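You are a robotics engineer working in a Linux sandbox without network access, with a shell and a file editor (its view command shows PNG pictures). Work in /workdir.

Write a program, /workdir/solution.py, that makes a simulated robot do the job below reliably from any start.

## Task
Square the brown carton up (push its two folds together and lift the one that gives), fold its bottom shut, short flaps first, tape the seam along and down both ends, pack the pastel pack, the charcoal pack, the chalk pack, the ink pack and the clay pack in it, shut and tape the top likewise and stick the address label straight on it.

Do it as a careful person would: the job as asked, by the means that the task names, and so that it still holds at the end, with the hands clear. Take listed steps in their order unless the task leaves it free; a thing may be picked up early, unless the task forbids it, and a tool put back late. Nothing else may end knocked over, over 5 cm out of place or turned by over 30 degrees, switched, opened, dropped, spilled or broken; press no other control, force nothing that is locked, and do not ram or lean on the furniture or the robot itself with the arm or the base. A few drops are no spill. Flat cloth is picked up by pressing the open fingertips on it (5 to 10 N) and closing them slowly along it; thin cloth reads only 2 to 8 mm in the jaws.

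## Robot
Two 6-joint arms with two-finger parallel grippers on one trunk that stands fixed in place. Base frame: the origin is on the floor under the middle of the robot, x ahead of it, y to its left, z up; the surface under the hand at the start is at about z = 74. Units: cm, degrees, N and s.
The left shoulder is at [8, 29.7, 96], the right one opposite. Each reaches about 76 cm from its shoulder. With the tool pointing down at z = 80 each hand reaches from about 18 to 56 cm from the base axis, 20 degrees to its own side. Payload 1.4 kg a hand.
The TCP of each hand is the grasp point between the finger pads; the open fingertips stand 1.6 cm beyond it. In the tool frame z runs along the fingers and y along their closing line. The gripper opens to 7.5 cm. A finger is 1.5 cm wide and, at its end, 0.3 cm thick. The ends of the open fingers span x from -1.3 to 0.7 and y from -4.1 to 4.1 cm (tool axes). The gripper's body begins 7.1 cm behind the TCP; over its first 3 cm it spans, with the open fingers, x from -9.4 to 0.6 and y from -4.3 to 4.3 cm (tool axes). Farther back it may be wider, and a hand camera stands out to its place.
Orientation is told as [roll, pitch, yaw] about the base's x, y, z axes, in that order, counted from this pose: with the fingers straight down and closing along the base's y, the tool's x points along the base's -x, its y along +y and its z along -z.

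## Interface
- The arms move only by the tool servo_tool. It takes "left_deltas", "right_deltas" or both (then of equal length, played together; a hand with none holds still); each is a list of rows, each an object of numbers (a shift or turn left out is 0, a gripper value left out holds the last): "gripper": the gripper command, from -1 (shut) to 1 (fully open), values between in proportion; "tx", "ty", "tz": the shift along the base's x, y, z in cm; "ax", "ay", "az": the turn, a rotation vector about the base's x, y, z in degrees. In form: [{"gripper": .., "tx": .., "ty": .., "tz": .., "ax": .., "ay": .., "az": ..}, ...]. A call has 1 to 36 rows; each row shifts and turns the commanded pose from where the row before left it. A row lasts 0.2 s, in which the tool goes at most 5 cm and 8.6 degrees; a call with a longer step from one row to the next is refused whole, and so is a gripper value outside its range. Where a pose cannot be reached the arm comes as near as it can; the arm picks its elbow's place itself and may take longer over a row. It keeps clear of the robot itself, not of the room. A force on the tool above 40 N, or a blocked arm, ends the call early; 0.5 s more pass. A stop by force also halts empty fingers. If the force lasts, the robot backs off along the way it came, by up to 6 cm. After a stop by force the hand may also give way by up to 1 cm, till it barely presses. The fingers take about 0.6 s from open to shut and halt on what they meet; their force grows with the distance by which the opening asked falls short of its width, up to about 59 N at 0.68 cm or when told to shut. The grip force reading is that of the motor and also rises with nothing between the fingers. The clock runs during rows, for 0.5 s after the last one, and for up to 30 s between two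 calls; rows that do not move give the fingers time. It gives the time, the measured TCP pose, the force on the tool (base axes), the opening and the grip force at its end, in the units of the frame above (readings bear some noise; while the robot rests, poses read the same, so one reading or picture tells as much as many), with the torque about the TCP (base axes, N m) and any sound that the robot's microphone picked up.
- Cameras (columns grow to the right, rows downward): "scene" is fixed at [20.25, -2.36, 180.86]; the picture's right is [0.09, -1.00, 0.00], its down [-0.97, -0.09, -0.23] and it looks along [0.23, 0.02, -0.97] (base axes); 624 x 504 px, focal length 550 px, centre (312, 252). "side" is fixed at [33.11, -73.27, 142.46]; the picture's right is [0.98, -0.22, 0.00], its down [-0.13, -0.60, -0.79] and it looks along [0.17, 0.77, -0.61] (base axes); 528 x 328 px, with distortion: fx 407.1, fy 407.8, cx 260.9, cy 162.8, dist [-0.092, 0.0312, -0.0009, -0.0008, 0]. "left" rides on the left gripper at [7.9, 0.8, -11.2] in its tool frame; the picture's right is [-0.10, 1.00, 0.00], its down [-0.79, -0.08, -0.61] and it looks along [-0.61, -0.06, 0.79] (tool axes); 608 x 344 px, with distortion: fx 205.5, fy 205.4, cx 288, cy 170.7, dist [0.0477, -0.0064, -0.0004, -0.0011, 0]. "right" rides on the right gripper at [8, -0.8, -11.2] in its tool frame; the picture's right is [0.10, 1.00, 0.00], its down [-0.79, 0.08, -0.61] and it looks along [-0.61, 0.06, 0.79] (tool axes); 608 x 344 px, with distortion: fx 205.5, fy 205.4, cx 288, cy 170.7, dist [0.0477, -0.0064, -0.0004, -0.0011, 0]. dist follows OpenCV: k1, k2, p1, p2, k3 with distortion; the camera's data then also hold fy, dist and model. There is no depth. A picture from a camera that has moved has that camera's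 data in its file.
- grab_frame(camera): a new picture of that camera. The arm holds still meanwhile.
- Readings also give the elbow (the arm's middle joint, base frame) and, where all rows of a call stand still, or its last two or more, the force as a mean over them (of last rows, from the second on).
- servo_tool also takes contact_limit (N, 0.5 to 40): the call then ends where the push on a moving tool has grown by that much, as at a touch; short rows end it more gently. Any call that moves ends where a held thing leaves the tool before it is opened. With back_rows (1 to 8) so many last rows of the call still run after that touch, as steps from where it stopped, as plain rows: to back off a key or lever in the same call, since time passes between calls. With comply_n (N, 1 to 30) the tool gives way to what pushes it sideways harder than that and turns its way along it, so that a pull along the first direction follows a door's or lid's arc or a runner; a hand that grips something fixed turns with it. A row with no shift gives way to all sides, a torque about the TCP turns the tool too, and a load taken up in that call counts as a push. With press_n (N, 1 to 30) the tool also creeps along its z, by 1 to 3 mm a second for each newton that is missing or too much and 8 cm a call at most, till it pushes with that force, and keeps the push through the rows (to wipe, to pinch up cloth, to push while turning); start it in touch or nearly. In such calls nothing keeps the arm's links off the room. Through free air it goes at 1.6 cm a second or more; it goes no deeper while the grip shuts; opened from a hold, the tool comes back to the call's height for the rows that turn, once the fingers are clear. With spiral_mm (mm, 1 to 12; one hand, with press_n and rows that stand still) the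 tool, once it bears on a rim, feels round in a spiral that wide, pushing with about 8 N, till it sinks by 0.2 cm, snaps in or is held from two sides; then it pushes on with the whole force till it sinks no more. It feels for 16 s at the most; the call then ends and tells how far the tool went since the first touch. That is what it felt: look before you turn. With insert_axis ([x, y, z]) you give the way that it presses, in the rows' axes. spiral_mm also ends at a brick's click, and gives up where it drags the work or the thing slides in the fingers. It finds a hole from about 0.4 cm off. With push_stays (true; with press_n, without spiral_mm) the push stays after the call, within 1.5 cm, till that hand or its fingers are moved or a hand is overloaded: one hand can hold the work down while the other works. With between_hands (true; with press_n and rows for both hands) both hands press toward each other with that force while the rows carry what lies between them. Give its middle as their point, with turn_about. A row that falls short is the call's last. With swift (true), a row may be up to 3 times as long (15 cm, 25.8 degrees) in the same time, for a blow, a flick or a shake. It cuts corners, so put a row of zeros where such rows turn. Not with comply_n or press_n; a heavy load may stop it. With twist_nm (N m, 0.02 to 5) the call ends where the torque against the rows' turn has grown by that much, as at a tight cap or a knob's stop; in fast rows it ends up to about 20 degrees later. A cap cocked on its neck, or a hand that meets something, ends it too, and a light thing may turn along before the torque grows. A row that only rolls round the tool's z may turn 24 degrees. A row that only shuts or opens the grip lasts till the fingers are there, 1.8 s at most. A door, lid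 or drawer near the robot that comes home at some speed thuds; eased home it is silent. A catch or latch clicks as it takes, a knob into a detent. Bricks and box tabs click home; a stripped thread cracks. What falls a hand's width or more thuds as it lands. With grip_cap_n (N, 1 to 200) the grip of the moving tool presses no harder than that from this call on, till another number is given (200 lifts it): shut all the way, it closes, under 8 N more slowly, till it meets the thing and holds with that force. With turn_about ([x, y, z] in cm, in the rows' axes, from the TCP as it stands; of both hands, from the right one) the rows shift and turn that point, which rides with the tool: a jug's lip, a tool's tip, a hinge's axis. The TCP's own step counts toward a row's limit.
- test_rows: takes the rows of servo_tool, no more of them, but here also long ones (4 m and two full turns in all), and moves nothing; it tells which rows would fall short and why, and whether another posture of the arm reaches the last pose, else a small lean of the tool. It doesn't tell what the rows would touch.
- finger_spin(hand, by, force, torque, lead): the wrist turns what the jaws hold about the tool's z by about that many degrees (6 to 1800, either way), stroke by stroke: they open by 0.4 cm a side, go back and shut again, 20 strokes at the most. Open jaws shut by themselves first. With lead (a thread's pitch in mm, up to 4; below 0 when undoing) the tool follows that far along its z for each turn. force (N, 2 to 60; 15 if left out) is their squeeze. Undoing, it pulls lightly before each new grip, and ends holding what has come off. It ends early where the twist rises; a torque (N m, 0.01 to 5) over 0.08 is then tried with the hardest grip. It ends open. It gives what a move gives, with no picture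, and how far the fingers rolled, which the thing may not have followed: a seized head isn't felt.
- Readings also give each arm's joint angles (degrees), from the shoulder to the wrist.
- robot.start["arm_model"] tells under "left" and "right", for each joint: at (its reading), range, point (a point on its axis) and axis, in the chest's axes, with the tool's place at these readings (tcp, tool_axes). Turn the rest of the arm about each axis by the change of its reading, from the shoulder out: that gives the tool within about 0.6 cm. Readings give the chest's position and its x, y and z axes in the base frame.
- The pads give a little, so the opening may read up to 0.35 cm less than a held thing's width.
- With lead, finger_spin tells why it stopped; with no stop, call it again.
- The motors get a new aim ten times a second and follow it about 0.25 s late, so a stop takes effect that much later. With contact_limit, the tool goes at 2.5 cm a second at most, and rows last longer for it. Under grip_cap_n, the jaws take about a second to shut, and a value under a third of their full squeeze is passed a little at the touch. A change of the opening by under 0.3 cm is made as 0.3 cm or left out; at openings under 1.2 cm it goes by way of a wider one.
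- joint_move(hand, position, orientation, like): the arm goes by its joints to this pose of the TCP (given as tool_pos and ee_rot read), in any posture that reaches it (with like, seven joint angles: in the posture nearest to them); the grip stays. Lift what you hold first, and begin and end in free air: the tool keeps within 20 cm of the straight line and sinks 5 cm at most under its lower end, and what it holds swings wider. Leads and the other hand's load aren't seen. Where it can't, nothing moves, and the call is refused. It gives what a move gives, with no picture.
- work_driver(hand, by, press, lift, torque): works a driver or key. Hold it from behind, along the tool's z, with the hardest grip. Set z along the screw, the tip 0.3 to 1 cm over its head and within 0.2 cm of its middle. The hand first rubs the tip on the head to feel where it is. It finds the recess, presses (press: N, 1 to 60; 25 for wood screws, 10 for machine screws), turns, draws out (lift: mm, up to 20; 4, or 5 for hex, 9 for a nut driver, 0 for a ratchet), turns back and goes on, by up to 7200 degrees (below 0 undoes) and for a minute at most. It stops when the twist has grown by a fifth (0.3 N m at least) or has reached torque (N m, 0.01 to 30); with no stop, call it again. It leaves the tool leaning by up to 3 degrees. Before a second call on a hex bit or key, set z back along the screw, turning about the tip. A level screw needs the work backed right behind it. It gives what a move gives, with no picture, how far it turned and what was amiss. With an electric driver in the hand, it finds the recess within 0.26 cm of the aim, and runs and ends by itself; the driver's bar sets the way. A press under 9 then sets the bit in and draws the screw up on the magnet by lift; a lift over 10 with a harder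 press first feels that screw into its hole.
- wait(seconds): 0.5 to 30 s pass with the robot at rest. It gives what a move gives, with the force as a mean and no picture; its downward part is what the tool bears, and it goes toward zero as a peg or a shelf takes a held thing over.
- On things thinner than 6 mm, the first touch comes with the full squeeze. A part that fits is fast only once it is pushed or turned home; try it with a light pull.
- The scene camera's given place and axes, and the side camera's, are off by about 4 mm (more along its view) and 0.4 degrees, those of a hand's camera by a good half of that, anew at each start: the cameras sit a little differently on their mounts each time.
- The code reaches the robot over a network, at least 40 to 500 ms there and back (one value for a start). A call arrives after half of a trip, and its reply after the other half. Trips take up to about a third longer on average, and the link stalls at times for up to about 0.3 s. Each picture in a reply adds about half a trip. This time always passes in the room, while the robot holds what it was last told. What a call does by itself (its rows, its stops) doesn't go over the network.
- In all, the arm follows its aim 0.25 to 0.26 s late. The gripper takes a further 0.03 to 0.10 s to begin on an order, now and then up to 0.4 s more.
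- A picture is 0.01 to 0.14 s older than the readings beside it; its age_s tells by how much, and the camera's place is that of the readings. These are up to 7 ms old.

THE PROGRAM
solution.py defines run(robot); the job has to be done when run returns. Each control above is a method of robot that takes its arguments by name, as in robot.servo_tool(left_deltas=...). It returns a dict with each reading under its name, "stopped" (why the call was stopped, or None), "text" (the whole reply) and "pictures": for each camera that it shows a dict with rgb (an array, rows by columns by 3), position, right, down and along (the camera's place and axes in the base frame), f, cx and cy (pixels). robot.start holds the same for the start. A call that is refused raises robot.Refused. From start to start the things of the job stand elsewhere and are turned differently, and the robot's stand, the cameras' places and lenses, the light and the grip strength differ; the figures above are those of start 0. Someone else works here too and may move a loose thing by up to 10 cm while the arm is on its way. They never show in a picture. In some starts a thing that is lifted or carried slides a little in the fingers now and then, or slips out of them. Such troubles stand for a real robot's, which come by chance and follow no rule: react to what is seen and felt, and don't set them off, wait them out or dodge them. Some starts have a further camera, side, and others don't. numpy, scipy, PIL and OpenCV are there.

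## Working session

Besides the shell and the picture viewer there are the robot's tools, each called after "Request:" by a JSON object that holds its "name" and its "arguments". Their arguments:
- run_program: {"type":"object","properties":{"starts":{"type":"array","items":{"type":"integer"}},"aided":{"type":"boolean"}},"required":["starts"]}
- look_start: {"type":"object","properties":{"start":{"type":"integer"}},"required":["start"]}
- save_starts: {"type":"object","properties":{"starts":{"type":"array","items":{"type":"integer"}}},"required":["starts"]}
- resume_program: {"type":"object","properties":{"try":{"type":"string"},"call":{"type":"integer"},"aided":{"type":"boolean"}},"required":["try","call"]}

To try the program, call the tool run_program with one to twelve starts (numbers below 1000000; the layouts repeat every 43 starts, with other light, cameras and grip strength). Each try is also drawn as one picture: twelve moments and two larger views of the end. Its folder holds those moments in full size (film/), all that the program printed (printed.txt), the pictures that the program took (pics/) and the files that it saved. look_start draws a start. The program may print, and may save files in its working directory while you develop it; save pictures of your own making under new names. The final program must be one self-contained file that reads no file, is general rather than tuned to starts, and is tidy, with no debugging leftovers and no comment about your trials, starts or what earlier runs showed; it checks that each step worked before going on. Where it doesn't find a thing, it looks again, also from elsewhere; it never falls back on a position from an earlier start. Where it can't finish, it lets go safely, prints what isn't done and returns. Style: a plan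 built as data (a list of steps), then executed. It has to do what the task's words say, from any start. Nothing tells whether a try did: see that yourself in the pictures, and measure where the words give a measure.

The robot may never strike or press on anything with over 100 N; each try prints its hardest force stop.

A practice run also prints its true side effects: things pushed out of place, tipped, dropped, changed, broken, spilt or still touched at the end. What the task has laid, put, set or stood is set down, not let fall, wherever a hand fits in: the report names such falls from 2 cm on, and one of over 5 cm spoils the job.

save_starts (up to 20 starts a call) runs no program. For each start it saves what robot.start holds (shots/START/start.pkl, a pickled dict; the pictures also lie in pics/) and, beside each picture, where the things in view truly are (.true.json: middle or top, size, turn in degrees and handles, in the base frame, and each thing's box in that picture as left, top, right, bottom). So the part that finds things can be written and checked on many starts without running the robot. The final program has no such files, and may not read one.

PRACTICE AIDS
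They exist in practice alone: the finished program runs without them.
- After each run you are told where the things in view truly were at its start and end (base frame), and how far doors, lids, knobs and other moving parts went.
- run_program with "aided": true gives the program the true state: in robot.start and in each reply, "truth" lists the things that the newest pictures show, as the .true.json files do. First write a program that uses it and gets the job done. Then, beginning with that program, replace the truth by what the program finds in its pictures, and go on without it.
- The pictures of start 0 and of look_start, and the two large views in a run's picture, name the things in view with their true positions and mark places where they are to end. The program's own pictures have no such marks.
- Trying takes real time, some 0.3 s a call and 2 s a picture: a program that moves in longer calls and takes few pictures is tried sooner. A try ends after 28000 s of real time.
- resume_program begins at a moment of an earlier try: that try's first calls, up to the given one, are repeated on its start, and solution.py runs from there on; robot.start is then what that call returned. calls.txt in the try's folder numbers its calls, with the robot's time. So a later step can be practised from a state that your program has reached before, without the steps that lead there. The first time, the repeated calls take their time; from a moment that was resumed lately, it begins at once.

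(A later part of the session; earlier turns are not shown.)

View /workdir/v/m.png

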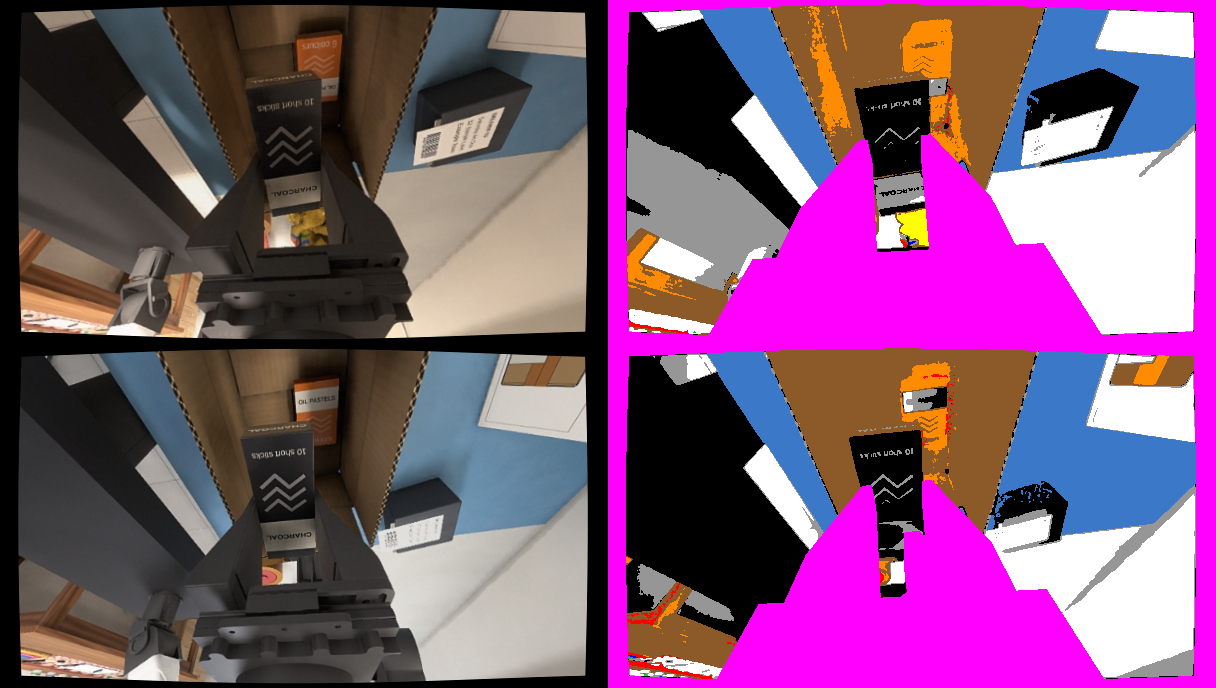

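```bash
cd /workdir; wc -l parts/*; cat parts/p8*
```

```text
    98 parts/p0_head.py
   351 parts/p1_motion.py
   148 parts/p2_sight.py
   183 parts/p3_things.py
   225 parts/p4_job.py
   307 parts/p5_square.py
   310 parts/p6_flaps.py
   301 parts/p7_tape.py
   255 parts/p8_packs.py
   197 parts/p9_plan.py
  2375 total


# ---------------------------------------------------------------- the packs

PAD, HOVER = vec(-0.3, 0, 0.9), 1.2
# Two stacks in the middle, clear of the short flaps' swing: how far across a pack goes in and ends, the height of what
# is beneath it, and its turn. It goes a little farther than there is room, so that the light carton's wall comes to lie against the hand.
BERTHS = {"pastel": (1.5, 4.7, 74.8, 0), "charcoal": (-1.8, -4.5, 74.8, 0), "chalk": (-2.3, -3.9, 77, 90),
          "ink": (3.4, 4.5, 77.2, 0), "clay": (-2.6, -4, 79.8, 90)}


def pack_pose(top, yaw, pitch=0, roll=0):
    return placing(PAD, top - Z, turn(Z, yaw) @ turn(X, roll) @ turn(Y, -pitch) @ DOWN)


def pack_opening(name):
    return min(PACKS[name][1][1] + 2.6, OPEN)


def grasp_pose(name, place, grasp):
    """The pose that takes a pack; a grasp is (yaw from the pack's, pitch, roll)."""
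    return pack_pose(at_height(place, TABLE + PACKS[name][1][2]), place[2] + grasp[0], *grasp[1:])


def grasp_room(job, name, place, grasp):
    """How much more room a grasp leaves the left arm than it needs."""
    poses, width = [backed(grasp_pose(name, place, grasp), by) for by in (0, 5)], pack_opening(name)
    joints, gap = job.room("left", poses, width, (name, "table"))
    return min(joints / 4 - 1, gap - 0.4, body_gap("left", told("left", *stacked(poses), job.errors["left"]), hand_balls(width)).min() - 2.3)


def pack_grasp(job, name, place):
    """The most upright grasp with which the left hand can take a pack, if there is one. After a failure it asks for more room."""
    grasps = [(flip, pitch, roll) for pitch in (0, 5, -5, 10, -10, 15, -15) for roll in (0, 5, -5, 10, -10) for flip in (0, 180)]
    grasps.sort(key=lambda grasp: abs(grasp[1]) + 2 * abs(grasp[2]))
    return next((grasp for grasp in grasps if grasp_room(job, name, place, grasp) > 0.3 * job.failures), None)


def lane(job, name, way):
    """Points that cover what a pack sweeps on a way."""
    return np.vstack([footprint(job.places[name] + share * way, PACKS[name][1]) for share in np.linspace(0.2, 1, 7)])


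def drag_ways(job, name, near, avoid):
    """Shifts that bring a pack clear of the work place and of circles to avoid, and into easy reach if it has to come near; the best first."""
    place, ways, circles = job.places[name], [], np.array([(*job.work, 16), *avoid])
    for x in np.arange(job.front + 7, 70, 2):
        for y in range(12, 44, 2):
            way, reach = vec(x - place[0], y - place[1], 0), norm(vec(x, y) - arm_base("left")[:2])
            end = footprint(place + way, PACKS[name][1])
            if 24 < reach < (51 if near else 64) and norm(way) > 2 and (norm(end[:, None, :2] - circles[:, :2]) > circles[:, 2]).all():
                on_way, at_end = job.gap(lane(job, name, way), name), job.gap(end, name)
                if at_end > 0.5:
                    ways.append((norm(way) + 0.7 * max(0, reach - 47) + 8 * max(0, 3 - at_end) + 12 * max(0, 1 - on_way), *way))
    return [vec(*way[1:]) for way in sorted(ways)[:80]]


def plan_drag(job, name, near, avoid):
    """The pose with the shut fingertips on a pack's top, and the way to draw it, if there is one.

    Best are steep fingers, which do not slide, on the rear of the top, where they do not tip it.
    """
    place, size = job.places[name], PACKS[name][1]
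    outward, ways = heading(at_height(place, 0) - arm_base("left")), drag_ways(job, name, near, avoid)
    for leans, rear, gap in (((10, 20, 30, 39), 1, 1.5), ((30, 36, 41, 0, -15), 0.4, 1), ((20, 30, 36, 41, 0, -15), 0, 0.3), ((60, 66), 1, 0.3)):
        rotations = np.array([leaning(outward + aside, lean, roll) for lean in leans for aside in (0, 25, -25, 60) for roll in (0, 60, -60, 105, -105)])
        for way in ways:
            rim = ((size[:2] / 2 - 0.9) / (abs(unit(way) @ turn(Z, place[2])[:, :2]) + 1e-6)).min()
            heel = at_height(place, TABLE + size[2]) - rear * rim * unit(way)
            points = heel + np.array([2.5 * Z, *np.linspace(0 * Z, way, 6)])[:, None] - rotations @ TIP
            q, margins = inverse("left", points, np.broadcast_to(rotations, (*points.shape, 3)))
            free = (margins.min(0) > 1.5) & (job.clearance("left", q, 0, (name, "table", *PACKS) if gap < 1 else (name, "table"), other=False).min(0) > gap)
            if free.any() and (not near or pack_grasp(job, name, place + way)):
                return placing(TIP, heel, rotations[free.argmax()]), way
    return None, None


def drag(job, name, near=False, avoid=(), first=True):
    """Draws a pack out of the way, or near; or else the pack that hinders this. Tells whether the hand could get at one."""
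    place, (start, way) = job.places[name], plan_drag(job, name, near, avoid)
    swept, room = (lane(job, name, 0 * Z), 5) if start is None else (lane(job, name, way), 0)
    gap, other = min([(block_distance(job.solids[other], swept).min(), other) for other in PACKS.keys() & job.solids.keys() - {name}], default=(9, None))
    if first and gap < room and drag(job, other, avoid=[*avoid, *[(x, y, room + 2.5) for x, y, _ in swept]], first=False):
        return True
    if start is None:
        return False
    job.travel("left", shifted(start, 2.5 * Z), width=0, hold=1)
    if job.seek_near(name) > 1.5:
        return True
    start = shifted(start, (job.places[name] - place) * (1, 1, 0))
    job.line("left", shifted(job.aim["left"], start[0] + 1.5 * Z - job.pose("left")[0]), speed=1, hold=1)
    job.settle("left", start[0] + 1.5 * Z, 0.25, 1)
    lag = (job.aim["left"][0] - job.pose("left")[0]) * (1, 1, 0)
    job.line("left", shifted(start, lag), pushing("left", shifted(start, lag), TIP, -5 * Z), speed=0.6, hold=1)
    dbg(job, "drag", name, place, way, np.degrees(np.arccos(-start[1][2, 2])), turn_between(DOWN, start[1]))
    level = job.spot("left", TIP)[2]
    for share in np.linspace(0, 1, int(norm(way) / 4) + 2)[1:]:
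        job.line("left", pushing("left", shifted(start, share * way), TIP, 2.5 * unit(way) - 5 * Z), speed=1.2)
        if abs(job.spot("left", TIP)[2] - level) > 0.8:
            break
    job.line("left", job.pose("left"), shifted(job.pose("left"), 4 * Z), speed=1.5, hold=1)
    dbg(job, "dragged", name, job.spot("left", TIP), "slide")
    job.note(name, place + way)
    job.seek_near(name)
    return True


def clear_work_place(job):
    """Draws aside the packs that lie where the carton is to stand, or behind that."""
    for name in PACKS:
        for tried in range(4):
            if job.places[name][1] < job.work[1] + 9.5 or norm(footprint(job.places[name], PACKS[name][1])[:, :2] - job.work).min() < 12.5:
                drag(job, name, first=tried < 2)


def clear_left_fold(job):
    """Draws aside the packs that would keep the left hand from its fold."""
    place = choose_flat_place(job)
    for name in PACKS:
        if fold_room(job, place)[0] > fold_room(job, place, name)[0] + 1.5:
            drag(job, name, avoid=[(*on(place, (22, 0, 0))[:2], 7)], first=False)


def reach_for(job, name):
    """Brings the open left hand over a pack, drawing that near first if need be. Tells the pose that takes it."""
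    for tried in range(9):
        known = job.places[name]
        grasp = pack_grasp(job, name, known)
        if grasp is not None:
            job.travel("left", backed(grasp_pose(name, known, grasp), 4.5), width=pack_opening(name), hold=2)
            moved, place = job.seek_near(name), job.places[name]
            if moved < 1.5 and abs(wrap(place[2] - known[2])) < 15 and grasp_room(job, name, place, grasp) > -0.5:
                dbg(job, "grasp", grasp)
                return grasp_pose(name, place, grasp)
        elif not drag(job, name, near=True, first=tried < 3):
            break
    raise Failed(f"the {name} pack cannot be reached")


def seize(job, name):
    """Takes a pack from the table. Tells how far its middle lies from the pads, along it."""
    size, pose = PACKS[name][1], reach_for(job, name)
    over = backed(pose, 2.8)
    job.line("left", shifted(over, job.aim["left"][0] - job.pose("left")[0]), speed=1.5, hold=1)
    job.settle("left", over[0], 0.2)
    job.shift("left", pose[0] - over[0], speed=0.6, hold=1)
    job.settle("left", pose[0], 0.35, 1)
    job.grip("left", 0, grip_cap_n=12)
    if abs(job.width("left") - size[1]) > 0.5:
        raise Failed(f"the fingers missed the {name} pack")
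    place = find_pack(job.view("left"), name, around(job.places[name], 8))
    point, rotation = job.pose("left")
    offset = 0 if place is None else (at_height(place, point[2]) - point - rotation @ PAD) @ unit(rotation[:, 0] * (1, 1, 0))
    dbg(job, "seized", name, job.width("left"), offset, "pack")
    job.forget(name)
    job.hold("left", name, np.array([(x * size[0], 0, size[2] / 2, 2.8) for x in (-0.25, 0.25)]))
    job.pack_taken_at = pose
    job.line("left", backed(job.aim["left"], 5), speed=2)
    return np.clip(offset, -1, 1)


def put_pack_back(job):
    name, pose = job.held["left"], job.pack_taken_at
    job.travel("left", backed(pose, 6), hold=1)
    job.line("left", backed(pose, 2), backed(pose, -0.1), speed=0.7, hold=1)
    job.grip("left", pack_opening(name))
    job.hold("left", None)
    job.note(name, job.places[name])
    job.line("left", backed(pose, 6))


def reachable(pose):
    """The pose, tipped away from the left shoulder as far as the arm needs to reach it."""
    axis = np.cross(pose[0] - arm_base("left"), Z)
    tipped = [placing(PAD, pose[0] + pose[1] @ PAD, turn(axis, angle) @ pose[1]) for angle in range(0, 40, 2)]
    return next((option for option in tipped if margin("left", option) > 3), tipped[-1])


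def berth_pose(job, name, s, b, z):
    """The pose that holds a pack's top so far along and across the carton, at a height; the hand leans away from the wall."""
    place, (_, aside, _, twist) = job.places["carton"], BERTHS[name]
    top = on(place, (s, -b - job.off_across, z))
    return reachable(pack_pose(top, place[2] + twist - 180, 0, 0 if twist else 10 * np.sign(aside)))


def sight_carton(job, name):
    """Learns how far across from its known place the left hand's camera, between the long flaps, sees the carton."""
    place, size, (point, rotation), view = job.places["carton"], PACKS[name][1], job.pose("left"), job.view("left")
    view.blank(block(point + rotation[:, 2] * size[2] / 2, size / 2 + 0.4, rotation))
    seen = find_brown(view, lambda values: carton_shape(values, UPRIGHT, job.flaps), place, 0.3)
    dbg(job, "carton from the hand", None if seen is None else (at_height(seen - place, 0) @ np.array(axes(place)).T, seen[2:] - place[2:]))
    if seen is not None and abs(seen[2] - place[2]) < 10:
        job.off_across = np.clip(at_height(seen - place, 0) @ axes(place)[1], -2.5, 2.5)


def lower_pack(job, name, way, leeway):
    """Lowers a pack through points (along, across, height), and lets go of it if it gets down to within the leeway."""
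    start, *way = [berth_pose(job, name, *point) for point in way]
    job.line("left", start, speed=2, hold=1)
    job.settle("left", start[0], 0.3, 1)
    lag = (job.aim["left"][0] - job.pose("left")[0]) * (1, 1, 0)
    dbg(job, "entry", name, lag, "pack")
    job.line("left", *[shifted(pose, lag) for pose in way], speed=1.2, spin=5, hold=1)
    dbg(job, "lowered", name, job.pose("left")[0] - way[-1][0], job.force("left"), "pack")
    job.settle("left", way[-1][0], 0.3, 1)
    job.shift("left", -1.5 * Z, speed=0.7, hold=1)
    dbg(job, "stowed", name, job.pose("left")[0][2] - way[-1][0][2] + HOVER, job.force("left"), "pack")
    if job.pose("left")[0][2] < way[-1][0][2] - HOVER + leeway:
        job.grip("left", PACKS[name][1][1] + 0.9)
        job.hold("left", None)
    out = backed((job.pose("left")[0], way[-1][1]), 3.2)
    job.line("left", out, *[pose for pose in way[-3::-1] if pose[0][2] > out[0][2]], shifted(start, Z / 2), speed=2)


def stow(job, name, offset):
    """Puts the pack in the hand into the carton, the hand's body before its camera. Where it is held up, it tries a little to the side."""
    size, (entry, aside, floor, twist) = PACKS[name][1], BERTHS[name]
    low, s = floor + size[2] + HOVER, np.clip(0.25 - offset, -0.8, 0.6)
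    if twist:
        way = np.array([(0, entry + offset / 2, 86.5), (0, aside, 85.2), (0, aside, low)])
    else:
        way = np.array([(1.5, entry, 86.5), (1.5, entry, 84.2), (-0.8, entry, 83.6), (s, aside, max(82, low)), (s, aside, low)])
    over = partial(berth_pose, job, name, *way[0, :2])
    for _ in range(3):
        job.travel("left", over(94.5 + size[2]), hold=2)
        if not job.moved("carton"):
            break
    if not twist:
        sight_carton(job, name)
    job.line("left", over(94.5 + size[2]), over(91), speed=2)
    for nudge, leeway in ((0, 1.7), (0.9, 1.4), (-0.9, 1.2), (1.8, 1.2)):
        if job.held["left"]:
            lower_pack(job, name, way + nudge * np.sign(aside) * Y, leeway)
    job.line("left", over(97), speed=2)
    if job.held["left"]:
        raise Failed("the hand did not get down into the carton")


def inside(job, name):
    """Whether a pack is seen in the carton."""
    carton = job.find("carton")
    place = find_pack(job.view(), name, around(carton, 11), BERTHS[name][1])
    dbg(job, "berth", name, None if place is None else (at_height(place, 0) - at_height(carton, 0)) @ np.array(axes(carton)).T, "pack")
    return place is not None


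def pack(job, name):
    if name not in job.solids and inside(job, name):
        return
    steer(job, 90, 2.2)
    job.find(name)
    stow(job, name, seize(job, name))
    job.travel("left", ASIDE)
    if not inside(job, name) and job.seek(job.view(), name):
        raise Failed(f"the {name} pack is not in the carton")
```

```bash
cd /workdir; cat parts/p1*
```

```text
# ---------------------------------------------------------------- the arms

UPPER_ARM, FOREARM, WRIST, HAND, HAND_OFFSET, ELBOW_KINK = 26.4, 25.22, 7.4, 16.63, 4.4, 13.76
JOINT_LOW, JOINT_HIGH = vec(-148, -88, 27, -88, 2, -118), vec(173, 118, 175, 88, 178, 118)
JOINT_STIFFNESS = vec(80, 80, 80, 10, 10, 10) * 100
OPEN, NO_LOAD, OUT_OF_REACH = 7.5, np.zeros((0, 4)), "out of reach"


def arm_base(hand):
    return vec(6, 30 * SIDE[hand], 96)


def forward(hand, q):
    """Tool point, tool axes and the chain shoulder, elbow, wrist, hand for joint angles (..., 6)."""
    s = SIDE[hand]
    q1, q2, q3, q4, q5, q6 = (q[..., i, None] for i in range(6))
    out = cos(q1) * X - s * sin(q1) * Y
    side = np.cross(Z, out)
    shoulder = arm_base(hand) + 2 * out
    elbow = shoulder + UPPER_ARM * (sin(q2) * out + cos(q2) * Z)
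    wrist = elbow + FOREARM * (sin(q2 + q3 - ELBOW_KINK) * out + cos(q2 + q3 - ELBOW_KINK) * Z)
    link = sin(q2 + q3 + q4) * out + cos(q2 + q3 + q4) * Z
    root = wrist + WRIST * link
    z = sin(q5) * link - s * cos(q5) * side
    across = sin(q5) * side + s * cos(q5) * link
    y = cos(q6) * across - s * sin(q6) * np.cross(z, across)
    x = np.cross(y, z)
    return root + HAND * z + HAND_OFFSET * x, np.stack([x, y, z], -1), (shoulder, elbow, wrist, root)


def inverse(hand, point, rotation):
    """Joint angles for poses, and their margin in degrees; an arm near full stretch has little margin, too."""
    s = SIDE[hand]
    x, y, z = (rotation[..., i] for i in range(3))
    d = point - HAND * z - HAND_OFFSET * x - arm_base(hand)
    out = unit(d * (1, 1, 0))
    side = np.cross(Z, out)
    swing = np.degrees(np.arcsin(np.clip((z * side).sum(-1), -1, 1)))
    pitch = np.degrees(np.arctan2(-z[..., 2], (z * out).sum(-1)))
    link = cos(pitch)[..., None] * out - sin(pitch)[..., None] * Z
    u, v = (d * out).sum(-1) - 2 - WRIST * cos(pitch), d[..., 2] + WRIST * sin(pitch)
    span = np.hypot(u, v)
    bend = np.degrees(np.arccos(np.clip((span ** 2 - UPPER_ARM ** 2 - FOREARM ** 2) / (2 * UPPER_ARM * FOREARM), -1, cos(14.5))))
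    q2 = np.degrees(np.arctan2(u, v) - np.arctan2(FOREARM * sin(bend), UPPER_ARM + FOREARM * cos(bend)))
    q3 = bend + ELBOW_KINK
    across = cos(swing)[..., None] * side - sin(swing)[..., None] * link
    roll = np.degrees(np.arctan2((np.cross(across, y) * z).sum(-1), (across * y).sum(-1)))
    q = np.stack([-s * heading(d), q2, q3, pitch - q2 - q3 + 90, 90 + s * swing, -s * roll], -1)
    slack = UPPER_ARM + FOREARM - span
    return q, np.minimum(np.minimum(q - JOINT_LOW, JOINT_HIGH - q).min(-1), 2.5 * (slack - 0.4))


def stacked(poses):
    return np.array([pose[0] for pose in poses]), np.array([pose[1] for pose in poses])


def truly(hand, q, errors):
    """The pose of an arm that reads these joint angles, given the errors of its six joints and of its place."""
    return shifted(forward(hand, q + errors[:6]), errors[6:])


def told(hand, points, rotations, errors):
    """The joint angles that an arm with these errors reads at true poses."""
    return inverse(hand, points - errors[6:], rotations)[0] - errors[:6]


def commands(hand, poses, errors):
    """What to ask of an arm with these errors; at a joint's limit, the tool's turn gives way."""
    points, rotations = stacked(poses)
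    for _ in range(3):
        q = np.clip(told(hand, points, rotations, errors), JOINT_LOW + 1, JOINT_HIGH - 1)
        rotations = truly(hand, q, errors)[1]
    return list(zip(*forward(hand, q)[:2]))


def pushing(hand, pose, spot, force):
    """The aim with which the soft joints bring a spot of the tool to bear with this force at this pose."""
    q = inverse(hand, *pose)[0]
    point, rotation, _ = forward(hand, q + np.vstack([np.zeros(6), 0.01 * np.eye(6)]))
    spots = point + rotation @ spot
    torque = (spots[1:] - spots[0]) @ force / np.radians(0.01)
    return forward(hand, np.clip(q + np.degrees(torque / JOINT_STIFFNESS), JOINT_LOW + 1, JOINT_HIGH - 1))[:2]


def bearing(hand, spot, point, rotation, force):
    """The aim with which a spot of the tool bears on a point with this force."""
    return pushing(hand, placing(spot, point, rotation), spot, force)


def hand_balls(width):
    """Balls (x, y, z, radius) in tool axes that fill the gripper and its camera."""
    finger = [(-0.3, 0.2, 1.0, 0.6), (-0.6, 0.3, -0.8, 1.0), (-2.2, 0.3, -1.0, 0.7), (-0.8, 0.7, -3.2, 1.3),
              (-3.8, 0.5, -3.4, 1.2), (-1.0, 0.9, -5.8, 1.5), (-4.0, 0.8, -5.8, 1.5), (-6.6, 0.6, -6.0, 1.3)]
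    balls = [(x, s * (y + width / 2), z, r) for x, y, z, r in finger for s in (-1, 1)]
    balls += [(x, y, -8.8, 1.8) for x in (-1.2, -4.4, -7.6) for y in (-3, 0, 3)]
    balls += [(-4.4, 0, -12.5, 3.3), (1.5, 0, -12, 1.0), (4.5, 0, -12, 1.0), (8.5, 0, -12.2, 2.0)]
    return np.array(balls)


def arm_balls(hand, q, balls):
    """Centres (..., n, 3) and radii (n) of the balls of a whole arm."""
    point, rotation, (shoulder, elbow, wrist, root) = forward(hand, q)
    motor = root + 5.2 * np.cross(unit(root - wrist), unit(np.cross(Z, wrist - arm_base(hand))))
    links = [elbow + f * (wrist - elbow) for f in (0, 0.25, 0.5, 0.75, 1)] + [root, motor, (shoulder + elbow) / 2]
    tool = point[..., None, :] + balls[:, :3] @ np.swapaxes(rotation, -1, -2)
    return np.concatenate([np.stack(links, -2), tool], -2), np.r_[5, 4, 3.6, 3.6, 4, 4, 3.4, 4.5, balls[:, 3]]


def block(centre, half, rotation=np.eye(3)):
    return vec(*centre), rotation, vec(*half)


def block_distance(solid, points):
    centre, rotation, half = solid
    d = np.abs((points - centre) @ rotation) - half
    return norm(np.maximum(d, 0)) + np.minimum(d.max(-1), 0)


BODY = {"body plate": block((-4, 0, 82.5), (20.5, 45, 3.7)), "body mast": block((-4.4, 0, 130), (2.5, 2.5, 45)),
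        **{f"body {hand}": block(arm_base(hand) - 4 * Z, (5, 4.5, 7.2)) for hand in SIDE}}


def body_gap(hand, q, balls):
    """The least gap between an arm and the robot's body, or between its hand and its own upper arm."""
    centres, radii = arm_balls(hand, q, balls)
    shoulder, elbow = (point[..., None, :] for point in forward(hand, q)[2][:2])
    tool = centres[..., -len(balls):, :] - shoulder
    share = np.clip((tool * (elbow - shoulder)).sum(-1, keepdims=True) / UPPER_ARM ** 2, 0, 1)
    gaps = [block_distance(solid, centres) - radii for solid in BODY.values()]
    return np.concatenate(gaps + [norm(tool - share * (elbow - shoulder)) - balls[:, 3] - 3.3], -1).min(-1)


def part_way(a, b, share):
    return a[0] + share * (b[0] - a[0]), Rotation.from_rotvec(share * turn_between(a[1], b[1]), degrees=True).as_matrix() @ a[1]


def paced(hand, way):
    """A pose for each row of a way through four sets of joint angles, slower at its ends."""
    f = np.linspace(0, 3, 241)
    q = np.array([np.interp(f, range(4), joint) for joint in way.T]).T
    points, rotations, _ = forward(hand, q)
    spins = Rotation.from_matrix(rotations[1:] @ np.swapaxes(rotations[:-1], 1, 2)).magnitude()
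    rows = np.max([norm(np.diff(points, axis=0)) / 4.6, np.degrees(spins) / 8, np.abs(np.diff(q, axis=0)).max(1) / 10], 0)
    rows = np.r_[0, np.cumsum(rows * np.interp(f[1:], (0, 0.3, 2.6, 3), (1.6, 1, 1, 1.8)) + 1e-6)]
    marks = np.interp(np.linspace(0, rows[-1], int(rows[-1]) + 2)[1:], rows, f)
    return list(zip(*forward(hand, np.array([np.interp(marks, range(4), joint) for joint in way.T]).T)[:2]))


class Rig:
    """Moves the arms, and knows what they must keep clear of."""

    def __init__(self, robot):
        self.robot, self.reading, self.sounds = robot, robot.start, ""
        self.adrift = set()
        self.errors = dict.fromkeys(SIDE, np.zeros(9))
        self.aim, self.asked = ({hand: self.read_pose(hand) for hand in SIDE} for _ in range(2))
        self.held, self.load = dict.fromkeys(SIDE), dict.fromkeys(SIDE, NO_LOAD)
        self.solids = {"table": block((80, 0, TABLE - 5), (70, 120, 5)), **BODY}
        self.random = np.random.default_rng(0)

    def read_pose(self, hand):
        rotation = Rotation.from_euler("xyz", self.reading[hand + "_ee_rot"], degrees=True).as_matrix()
        return vec(*self.reading[hand + "_tool_pos"]), rotation @ DOWN

    def corrected(self, hand, pose):
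        return truly(hand, inverse(hand, *pose)[0], self.errors[hand])

    def pose(self, hand):
        return self.corrected(hand, self.read_pose(hand))

    def spot(self, hand, spot):
        point, rotation = self.pose(hand)
        return point + rotation @ spot

    def width(self, hand):
        return self.reading[hand + "_width"]

    def force(self, hand):
        return vec(*self.reading[hand + "_force"])

    def hold(self, hand, name, balls=NO_LOAD):
        """Keeps what a hand carries, and its bulk as balls in tool axes."""
        self.held[hand], self.load[hand] = name, balls

    def call(self, control, **arguments):
        reply = getattr(self.robot, control)(**arguments)
        self.sounds += "".join(line for line in reply["text"].splitlines() if "heard" in line)
        if "left_tool_pos" in reply:
            self.reading = reply
        return reply

    def wait(self, seconds):
        self.call("wait", seconds=seconds)

    def rows(self, hand, path):
        """The rows that lead a hand through poses, and what it has been asked after none, one and more of them."""
        rows, asked = [], [self.asked[hand]]
        for pose in commands(hand, path, self.errors[hand]):
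            shift, spin = pose[0] - asked[-1][0], turn_between(asked[-1][1], pose[1])
            share = 1 / max(1, norm(shift) / 4.95, norm(spin) / 8.5)
            rows.append(dict(zip(("tx", "ty", "tz", "ax", "ay", "az"), (share * np.r_[shift, spin]).round(4).tolist())))
            asked.append(part_way(asked[-1], pose, share))
        return rows, asked

    def play(self, paths, widths=None, hold=0, may_stop=False, **options):
        """Runs the hands through lists of poses, a row each. Where they may stop, it tells why they did.

        A hand goes on where it grazes the edge of its reach, and where a thing that it only pushed leaves its open fingers.
        """
        count, done, lost = max(len(path) for path in paths.values()) + hold, 0, 0
        paths = {hand: path + path[-1:] * (count - len(path)) for hand, path in paths.items()}
        while done < count:
            parts = {hand: self.rows(hand, path[done:done + 36]) for hand, path in paths.items()}
            for hand, width in (widths or {}).items():
                parts[hand][0][0]["gripper"] = float(np.clip(2 * width / OPEN - 1, -1, 1))
            reply = self.call("servo_tool", **{hand + "_deltas": rows for hand, (rows, _) in parts.items()}, **options)
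            short = re.search(r"(left|right) hand out of reach.*?row (\d+):.*?short by ([\d.]+) cm and ([\d.]+)", reply["text"])
            played, stop = int(short[2]) if short else min(36, count - done), reply["stopped"]
            done += played
            for hand, (_, asked) in parts.items():
                self.aim[hand], self.asked[hand] = paths[hand][done - 1], asked[played]
            if stop:
                self.take_up(*paths)
            elif short:
                hand, lost = short[1], lost + float(short[3]) + float(short[4]) / 5 + 0.2
                self.adrift.add(hand)
                if lost > 3 or "other arm" in short[0]:
                    stop, self.asked[hand] = OUT_OF_REACH, parts[hand][1][played - 1]
                    self.aim[hand] = self.corrected(hand, self.asked[hand])
            if stop:
                gone = re.search(r"row (\d+) \((left|right) hand\): the held thing left", stop)
                if gone and not self.held[gone[2]] and self.width(gone[2]) > 1:
                    done -= max(played - int(gone[1]), 1)
                elif may_stop:
                    return stop
                else:
                    raise Failed(f"the move was stopped: {stop}")
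        return None

    def take_up(self, *hands):
        """Goes on from where the hands are read to be."""
        for hand in hands:
            self.aim[hand], self.asked[hand] = self.pose(hand), self.read_pose(hand)
            self.adrift.add(hand)

    def strayed(self, hand):
        """Whether a hand is farther from what it was asked than its load explains."""
        (point, rotation), asked = self.read_pose(hand), self.asked[hand]
        return max(norm(point - asked[0]), norm(turn_between(rotation, asked[1])) / 2.5) > (11 if self.held[hand] == "gun" else 3.8)

    def rejoin(self, hand):
        """Brings a hand that was stopped or has fallen short back to where it was asked to be, if it is in free air."""
        if hand in self.adrift and self.clearance(hand, inverse(hand, *self.aim[hand])[0]) > 2:
            point, rotation = self.asked[hand]
            with suppress(self.robot.Refused):
                self.call("joint_move", hand=hand, position=point.tolist(), like=self.reading[hand + "_joint angles"],
                          orientation=Rotation.from_matrix(rotation @ DOWN).as_euler("xyz", degrees=True).tolist())
                self.adrift.remove(hand)

    def follow(self, ways, speed=3.0, spin=7.0, **options):
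        """Moves the hands together on straight lines through lists of poses."""
        paths = {hand: [self.aim[hand]] for hand in ways}
        for goals in zip(*ways.values()):
            count = 1
            for hand, goal in zip(ways, goals):
                last = paths[hand][-1]
                joints = np.abs(inverse(hand, *goal)[0] - inverse(hand, *last)[0]).max()
                count = max(count, norm(goal[0] - last[0]) / speed, norm(turn_between(last[1], goal[1])) / spin, joints / 9)
            for hand, goal in zip(ways, goals):
                last = paths[hand][-1]
                paths[hand] += [part_way(last, goal, share) for share in np.linspace(0, 1, int(count + 1.9999))[1:]]
        return self.play({hand: path[1:] for hand, path in paths.items()}, **options)

    def line(self, hand, *poses, width=None, **options):
        return self.follow({hand: poses}, widths=None if width is None else {hand: width}, **options)

    def shift(self, hand, by, **options):
        return self.line(hand, shifted(self.aim[hand], by), **options)

    def grip(self, hand, width, **options):
        if self.line(hand, self.aim[hand], width=width, hold=3, may_stop=True, **options):
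            self.wait(0.5)

    def settle(self, hand, point, within=0.2, tries=2):
        """Takes out what friction and load leave between the tool and a point."""
        for _ in range(tries):
            error = point - self.pose(hand)[0]
            if norm(error) > within:
                self.shift(hand, error, hold=1)

    def clearance(self, hand, q, width=None, ignore=(), other=True):
        """The least gap between an arm, with its load, and the solids and the other arm."""
        balls = np.vstack([hand_balls(self.width(hand) if width is None else width), self.load[hand]])
        centres, radii = arm_balls(hand, q, balls)
        gaps = [(block_distance(solid, centres) - radii).min(-1) for name, solid in self.solids.items()
                if not name.startswith(ignore)]
        gaps.append(body_gap(hand, told(hand, *forward(hand, q)[:2], self.errors[hand]), balls[:len(hand_balls(0))]) - 0.7)
        if other:
            far = "right" if hand == "left" else "left"
            balls = np.vstack([hand_balls(self.width(far)), self.load[far]])
            others, sizes = arm_balls(far, inverse(far, *self.pose(far))[0], balls)
            squares = (centres ** 2).sum(-1)[..., None] + (others ** 2).sum(-1) - 2 * centres @ others.T
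            gaps.append((np.sqrt(np.maximum(squares, 0)) - radii[:, None] - sizes).min((-1, -2)) - 3.5)
        return np.min(gaps, 0)

    def route(self, hand, goal, width):
        """Joint angles through which an arm gets to a pose with room to spare."""
        (start, _), (end, margin) = inverse(hand, *self.aim[hand]), inverse(hand, *goal)
        if margin < 0:
            raise Failed(f"the {hand} arm cannot reach {goal[0].round()}")
        ends = self.clearance(hand, np.array([start, end]), width)
        f = np.linspace(0, 1, 25)
        wanted = np.minimum(3, np.minimum(ends[0] - 0.3 + 8 * f, ends[1] - 0.3 + 8 * (1 - f)))
        mix = np.array([np.interp(f, (0, 1 / 3, 2 / 3, 1), row) for row in np.eye(4)]).T
        best = straight = start + np.linspace(0, 1, 4)[:, None] * (end - start)
        cost, short, shortenings = np.inf, np.inf, 0
        for spread in (0, 10, 15, 25, 25, 15, 30, 10, 20, 10, 30, 10, 5):
            ways = best + np.zeros((60 if spread else 1, 1, 1))
            if short < 0.2:
                ways, spread = ways[:30] + self.random.uniform(0, 0.6, (30, 4, 6)) * (straight - best), 3
                shortenings += 1
            ways[:, 1:3] += spread * self.random.normal(size=(len(ways), 1, 6)) * (0.7, 1, 1, 1, 1, 0.5)
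            ways[:, 1:3] += spread * self.random.normal(size=(len(ways), 2, 6)) * 0.4
            ways[:, 1:3] = np.clip(ways[:, 1:3], JOINT_LOW + (5, 60, 32, 2, 8, 0), JOINT_HIGH - (5, 5, 4, 2, 8, 0))
            ways[:, 1:3, 2] = np.maximum(ways[:, 1:3, 2], 75 - ways[:, 1:3, 1])
            lack = np.maximum(wanted - self.clearance(hand, mix @ ways, width), 0).max(-1)
            costs = 500 * np.maximum(lack, 0.15) + norm(np.diff(ways, axis=1)).sum(-1)
            if costs.min() < cost:
                best, cost, short = ways[costs.argmin()], costs.min(), lack[costs.argmin()]
            if short < 0.2 and (shortenings == 4 or abs(best - straight).max() < 10):
                break
        if short > 2:
            raise Failed(f"the {hand} arm finds no free way to {goal[0].round()}")
        return best

    def travel(self, hand, goal, width=None, hold=0):
        """Moves a hand through free air, round what is in the way."""
        for _ in range(3):
            if self.strayed(hand):
                dbg(self, "STRAYED", hand, self.read_pose(hand)[0] - self.asked[hand][0], turn_between(self.asked[hand][1], self.read_pose(hand)[1]))
                self.take_up(hand)
            self.rejoin(hand)
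            way = self.route(hand, goal, None if width is None else max(width, self.width(hand)))
            stop = self.play({hand: paced(hand, way)}, None if width is None else {hand: width}, hold, may_stop=True)
            if stop != OUT_OF_REACH and (stop or not self.strayed(hand)):
                break
        if stop:
            raise Failed(f"the move was stopped: {stop}")
        self.rejoin(hand)
```

```bash
cd /workdir; cat parts/p9*; cat parts/p0*; cat dev/ed.py
```

```text
# ---------------------------------------------------------------- the label

LABEL_YAW, LABEL_ASIDE = 80, 2.8


def label_pose(edge, yaw, depth, pitch, skew):
    """The pose that holds a label so deep from the middle of its near edge, with the hand skewed in the label's plane."""
    ahead = turn(Z, yaw) @ X
    rotation = frame(cos(pitch) * ahead - sin(pitch) * Z, -Z) @ turn(Z, 90) @ turn(Y, skew)
    return placing(0.8 * Z, edge + (depth - 0.8) * ahead, rotation)


def feeder_pose(place, depth, skew):
    return label_pose(on(place, (-LABEL[0] / 2, 0, 0), LABEL_Z), place[2], depth, 28, skew)


def choose_skew(job):
    """The hand's skew that leaves the arm the most room, at the feeder and over the carton."""
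    def mark(skew):
        joints, gap = job.room("right", [feeder_pose(job.places["label"], depth, skew) for depth in (-2, 1.7)], 4.5, ("feeder",))
        over_lid = label_pose(on(job.places["carton"], (-LABEL[0] / 2, 0, 2), UPRIGHT), LABEL_YAW, 1.7, 30, skew)
        return min(joints, margin("right", over_lid), 12) + 3 * min(gap, 2) - 0.1 * abs(skew)

    return max(range(-35, 36, 5), key=mark)


def take_label(job):
    """Draws the label off its feeder by the end that stands over."""
    steer(job, LABEL_YAW, 1.8)
    job.find("label")
    for _ in range(3):
        place, job.skew = job.places["label"], choose_skew(job)
        before, at = (feeder_pose(place, depth, job.skew) for depth in (-2, 1.7))
        job.travel("right", before, width=4.5, hold=1)
        if not job.moved("label"):
            break
    job.settle("right", before[0])
    job.shift("right", at[0] - before[0], speed=1, hold=1)
    job.settle("right", at[0])
    job.grip("right", 0, grip_cap_n=200)
    job.hold("right", "label", np.array([(x, 0, z, 1.5) for x in (-2.5, 2.5) for z in (3, 7, 10)]))
    job.line("right", shifted(at, 9 * (Z - axes(place)[0])), speed=1, hold=1)
    dbg(job, "label taken", job.skew, job.width("right"), "label")


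def over_label(place, s, up, b=0):
    return placing(TIP, on(place, (s, b, up), UPRIGHT + LID), leaning(-60, 40))


def dab(job, place, s, b=0):
    """Presses a spot of the label with the left hand's fingertips."""
    pose = over_label(place, s, 0, b)
    job.line("left", over_label(place, s, 1.8, b), speed=1.5)
    job.line("left", pose, pushing("left", pose, TIP, -8 * Z), speed=1, hold=3)


def lay_label(job):
    """Lays the label along the lid, pins its free end and draws the right hand's fingers from under the other."""
    def held(s, up):
        return label_pose(on(place, (s, 0, up + 0.3), UPRIGHT + LID), place[2], 1.7, 30, job.skew)

    job.find("carton")
    for _ in range(3):
        carton = job.places["carton"]
        place = vec(*on(carton, (0, LABEL_ASIDE, 0))[:2], carton[2])
        job.travel("right", held(-3.5, 10), hold=1)
        if not job.moved("carton"):
            break
    job.settle("right", held(-3.5, 10)[0])
    job.line("right", held(-3.5, 6.5), held(-5.2, 3.5), held(-5.7, 1.2), speed=1, hold=1)
    job.settle("right", held(-5.7, 1.2)[0], 0.3, 1)
    job.hold("right", None)
    view = job.view()
    seen = find_label(view, UPRIGHT + LID + 0.6, place)
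    dbg(job, "label down", seen, place, "label")
    if seen is None and find_label(view, LABEL_Z, job.places["label"]) is not None:
        raise Failed("the label stayed on its feeder", back=1)
    if seen is not None and 4 < abs(wrap(seen[2] - place[2], 180)) < 25:
        place[2] -= wrap(seen[2] - place[2], 180)
        job.line("right", held(-5.7, 1.2), speed=1, spin=2, hold=1)
    job.travel("left", over_label(place, 4, 4), width=0, hold=1)
    dab(job, place, 4)
    job.line("right", held(-5.7, 1.8), width=1.6, hold=3)
    job.line("right", held(-8.5, 2.2), speed=0.6)
    job.line("right", held(-12.5, 3), held(-16, 6), speed=1.5)
    job.line("left", over_label(place, 4, 0), over_label(place, 4, 6))


def find_laid_label(job):
    job.park(*SIDE)
    carton = job.find("carton")
    for view in job.views("carton"):
        place = find_label(view, UPRIGHT + LID, carton)
        dbg(job, "label seen", place, carton, "label")
        if place is not None:
            return vec(place[0], place[1], carton[2] + wrap(place[2] - carton[2], 180))
    raise Failed("the label is not to be seen on the lid")


def press_label(job):
    """Presses the label down all over, from its pinned end on, and looks whether it lies straight."""
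    place = find_laid_label(job)
    job.travel("left", over_label(place, 2.5, 4), width=0, hold=1)
    for s, b in ((2.2, 0), (0, 0), (-2.2, 0), (-4.5, 0), (-4.5, 2.4), (0, 2.4), (4.5, 2.4), (4.5, -2.4), (0, -2.4), (-4.5, -2.4)):
        dab(job, place, s, b)
        job.line("left", over_label(place, s, 1.8, b))
    job.shift("left", 6 * Z)
    if abs(find_laid_label(job)[2] - job.places["carton"][2]) > 8:
        raise Failed("the label is askew")


# ---------------------------------------------------------------- the plan

PLAN = [
    ("look round", survey),
    *[(f"learn where the {hand} hand is", calibrate, hand) for hand in SIDE],
    ("clear the work place", clear_work_place),
    ("lay the gun ready", turn_gun),
    ("make room at the carton's left fold", clear_left_fold),
    ("square the carton up", square),
    ("stand it bottom up", stand_up),
    *[(f"fold the bottom's {name} short flap", fold_short, name) for name in ("right", "left")],
    *[(f"fold the bottom's {name} long flap", fold_long, name) for name in ("far", "near")],
    ("tape the bottom", tape),
    ("check the bottom's tape", check_tape, 90),
    ("turn it over", turn_over),
    *[(f"pack the {name} pack", pack, name) for name in PACKS],
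    *[(f"fold the top's {name} short flap", fold_short, name) for name in ("right", "left")],
    *[(f"fold the top's {name} long flap", fold_long, name) for name in ("far", "near")],
    ("tape the top", tape),
    ("check the top's tape", check_tape, LABEL_YAW),
    ("take the label", take_label),
    ("lay the label on", lay_label),
    ("press the label down", press_label),
    ("put the gun back", return_gun),
]


def let_go(job):
    """Eases every push, puts down what the hands carry, and draws them back."""
    job.follow({hand: [job.pose(hand)] for hand in SIDE}, speed=1.5, may_stop=True)
    job.anchors.clear()
    job.adrift.update(SIDE)
    for hand in SIDE:
        if job.width(hand) < 1 and job.held[hand] != "label":
            job.hold(hand, None)
        if job.width(hand) > 0.1 and not job.held[hand]:
            job.grip(hand, min(job.width(hand) + 2, OPEN))
        if norm(job.aim[hand][0] - PARKED[hand][0]) > 3:
            job.line(hand, backed(job.aim[hand], 3), shifted(backed(job.aim[hand], 4), 5 * Z), speed=2, may_stop=True)
    if job.held["right"] == "gun":
        put_gun(job, job.places["gun rest"])
    if job.held["left"]:
        put_pack_back(job)
    job.park(*SIDE)


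def attempt(job, words, step, *arguments):
    """Runs a step. Where it goes wrong, it tells the trouble."""
    try:
        step(job, *arguments)
    except Exception as trouble:
        dbg(job, "trouble")
        print(f"Could not {words}: {trouble}")
        return trouble
    return None


def execute(job, number=0):
    """Goes through the plan, with three tries for each step. Tells what is not done."""
    tries, undone = [0] * len(PLAN), []
    while number < len(PLAN):
        dbg(job, "step", number)
        job.failures = tries[number]
        trouble = attempt(job, *PLAN[number])
        if trouble is None:
            dbg(job, "done", number)
            number += 1
            continue
        for _ in range(2):
            if attempt(job, "let go", let_go) is None:
                break
        tries[number] += 1
        if tries[number] < 3:
            number -= getattr(trouble, "back", 0)
        else:
            last = number + 1 if PLAN[number][1] in (check_tape, return_gun) else len(PLAN) - ("gun home" in job.places)
            undone += [words for words, *_ in PLAN[number:last]]
            number = last
    return undone


def run(robot):
    undone = execute(Job(robot))
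    print("Not done: " + "; ".join(undone) if undone else "The carton is packed, taped and labelled.")
"""Squares up, tapes, packs, shuts and labels the brown carton.

Lengths are in cm, angles in degrees and forces in N, in the robot's base frame.
A pose is a pair (point, rotation matrix).
"""
import re
from contextlib import suppress
from functools import partial

import cv2
import numpy as np
from scipy.ndimage import distance_transform_edt, map_coordinates
from scipy.optimize import minimize
from scipy.spatial.transform import Rotation

X, Y, Z = np.eye(3)
DOWN = np.diag([-1.0, 1.0, -1.0])
SIDE = {"left": 1, "right": -1}
UNMOVED = (np.zeros(3), np.eye(3))
TABLE = 74.0


class Failed(Exception):
    """A step did not work. It tells how many steps back the work has to be taken up again."""

    def __init__(self, words, back=0):
        super().__init__(words)
        self.back = back


def vec(*values):
    return np.array(values, float)


def norm(v):
    return np.linalg.norm(v, axis=-1)


def unit(v):
    return v / norm(v)[..., None]


def sin(degrees):
    return np.sin(np.radians(degrees))


def cos(degrees):
    return np.cos(np.radians(degrees))


def heading(v):
    return np.degrees(np.arctan2(v[..., 1], v[..., 0]))


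def wrap(degrees, period=360):
    return (degrees + period / 2) % period - period / 2


def turn(axis, degrees):
    return Rotation.from_rotvec(np.multiply.outer(np.radians(degrees), unit(axis))).as_matrix()


def turn_between(a, b):
    return Rotation.from_matrix(b @ a.T).as_rotvec(degrees=True)


def frame(z, x):
    """The rotation whose z axis is z and whose x axis is nearest to x."""
    z = unit(z)
    y = unit(np.cross(z, x))
    return np.stack([np.cross(y, z), y, z], -1)


def at_height(point, z):
    return vec(point[0], point[1], z)


def shifted(pose, by):
    return pose[0] + by, pose[1]


def backed(pose, by):
    """The pose drawn back along its fingers."""
    return pose[0] - by * pose[1][:, 2], pose[1]


def compose(outer, inner):
    return outer[0] + outer[1] @ inner[0], outer[1] @ inner[1]


def undo(pose):
    return -pose[0] @ pose[1], pose[1].T


def placing(spot, point, rotation):
    """The pose that puts a spot given in tool axes on a point."""
    return point - rotation @ spot, rotation

def sub(f,a,b,c=1):
    import glob
    p=glob.glob('/workdir/parts/%s*.py'%f[:2])[0]; s=open(p).read(); assert s.count(a)>=1,(f,a); open(p,'w').write(s.replace(a,b) if c==0 else s.replace(a,b,c))
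```

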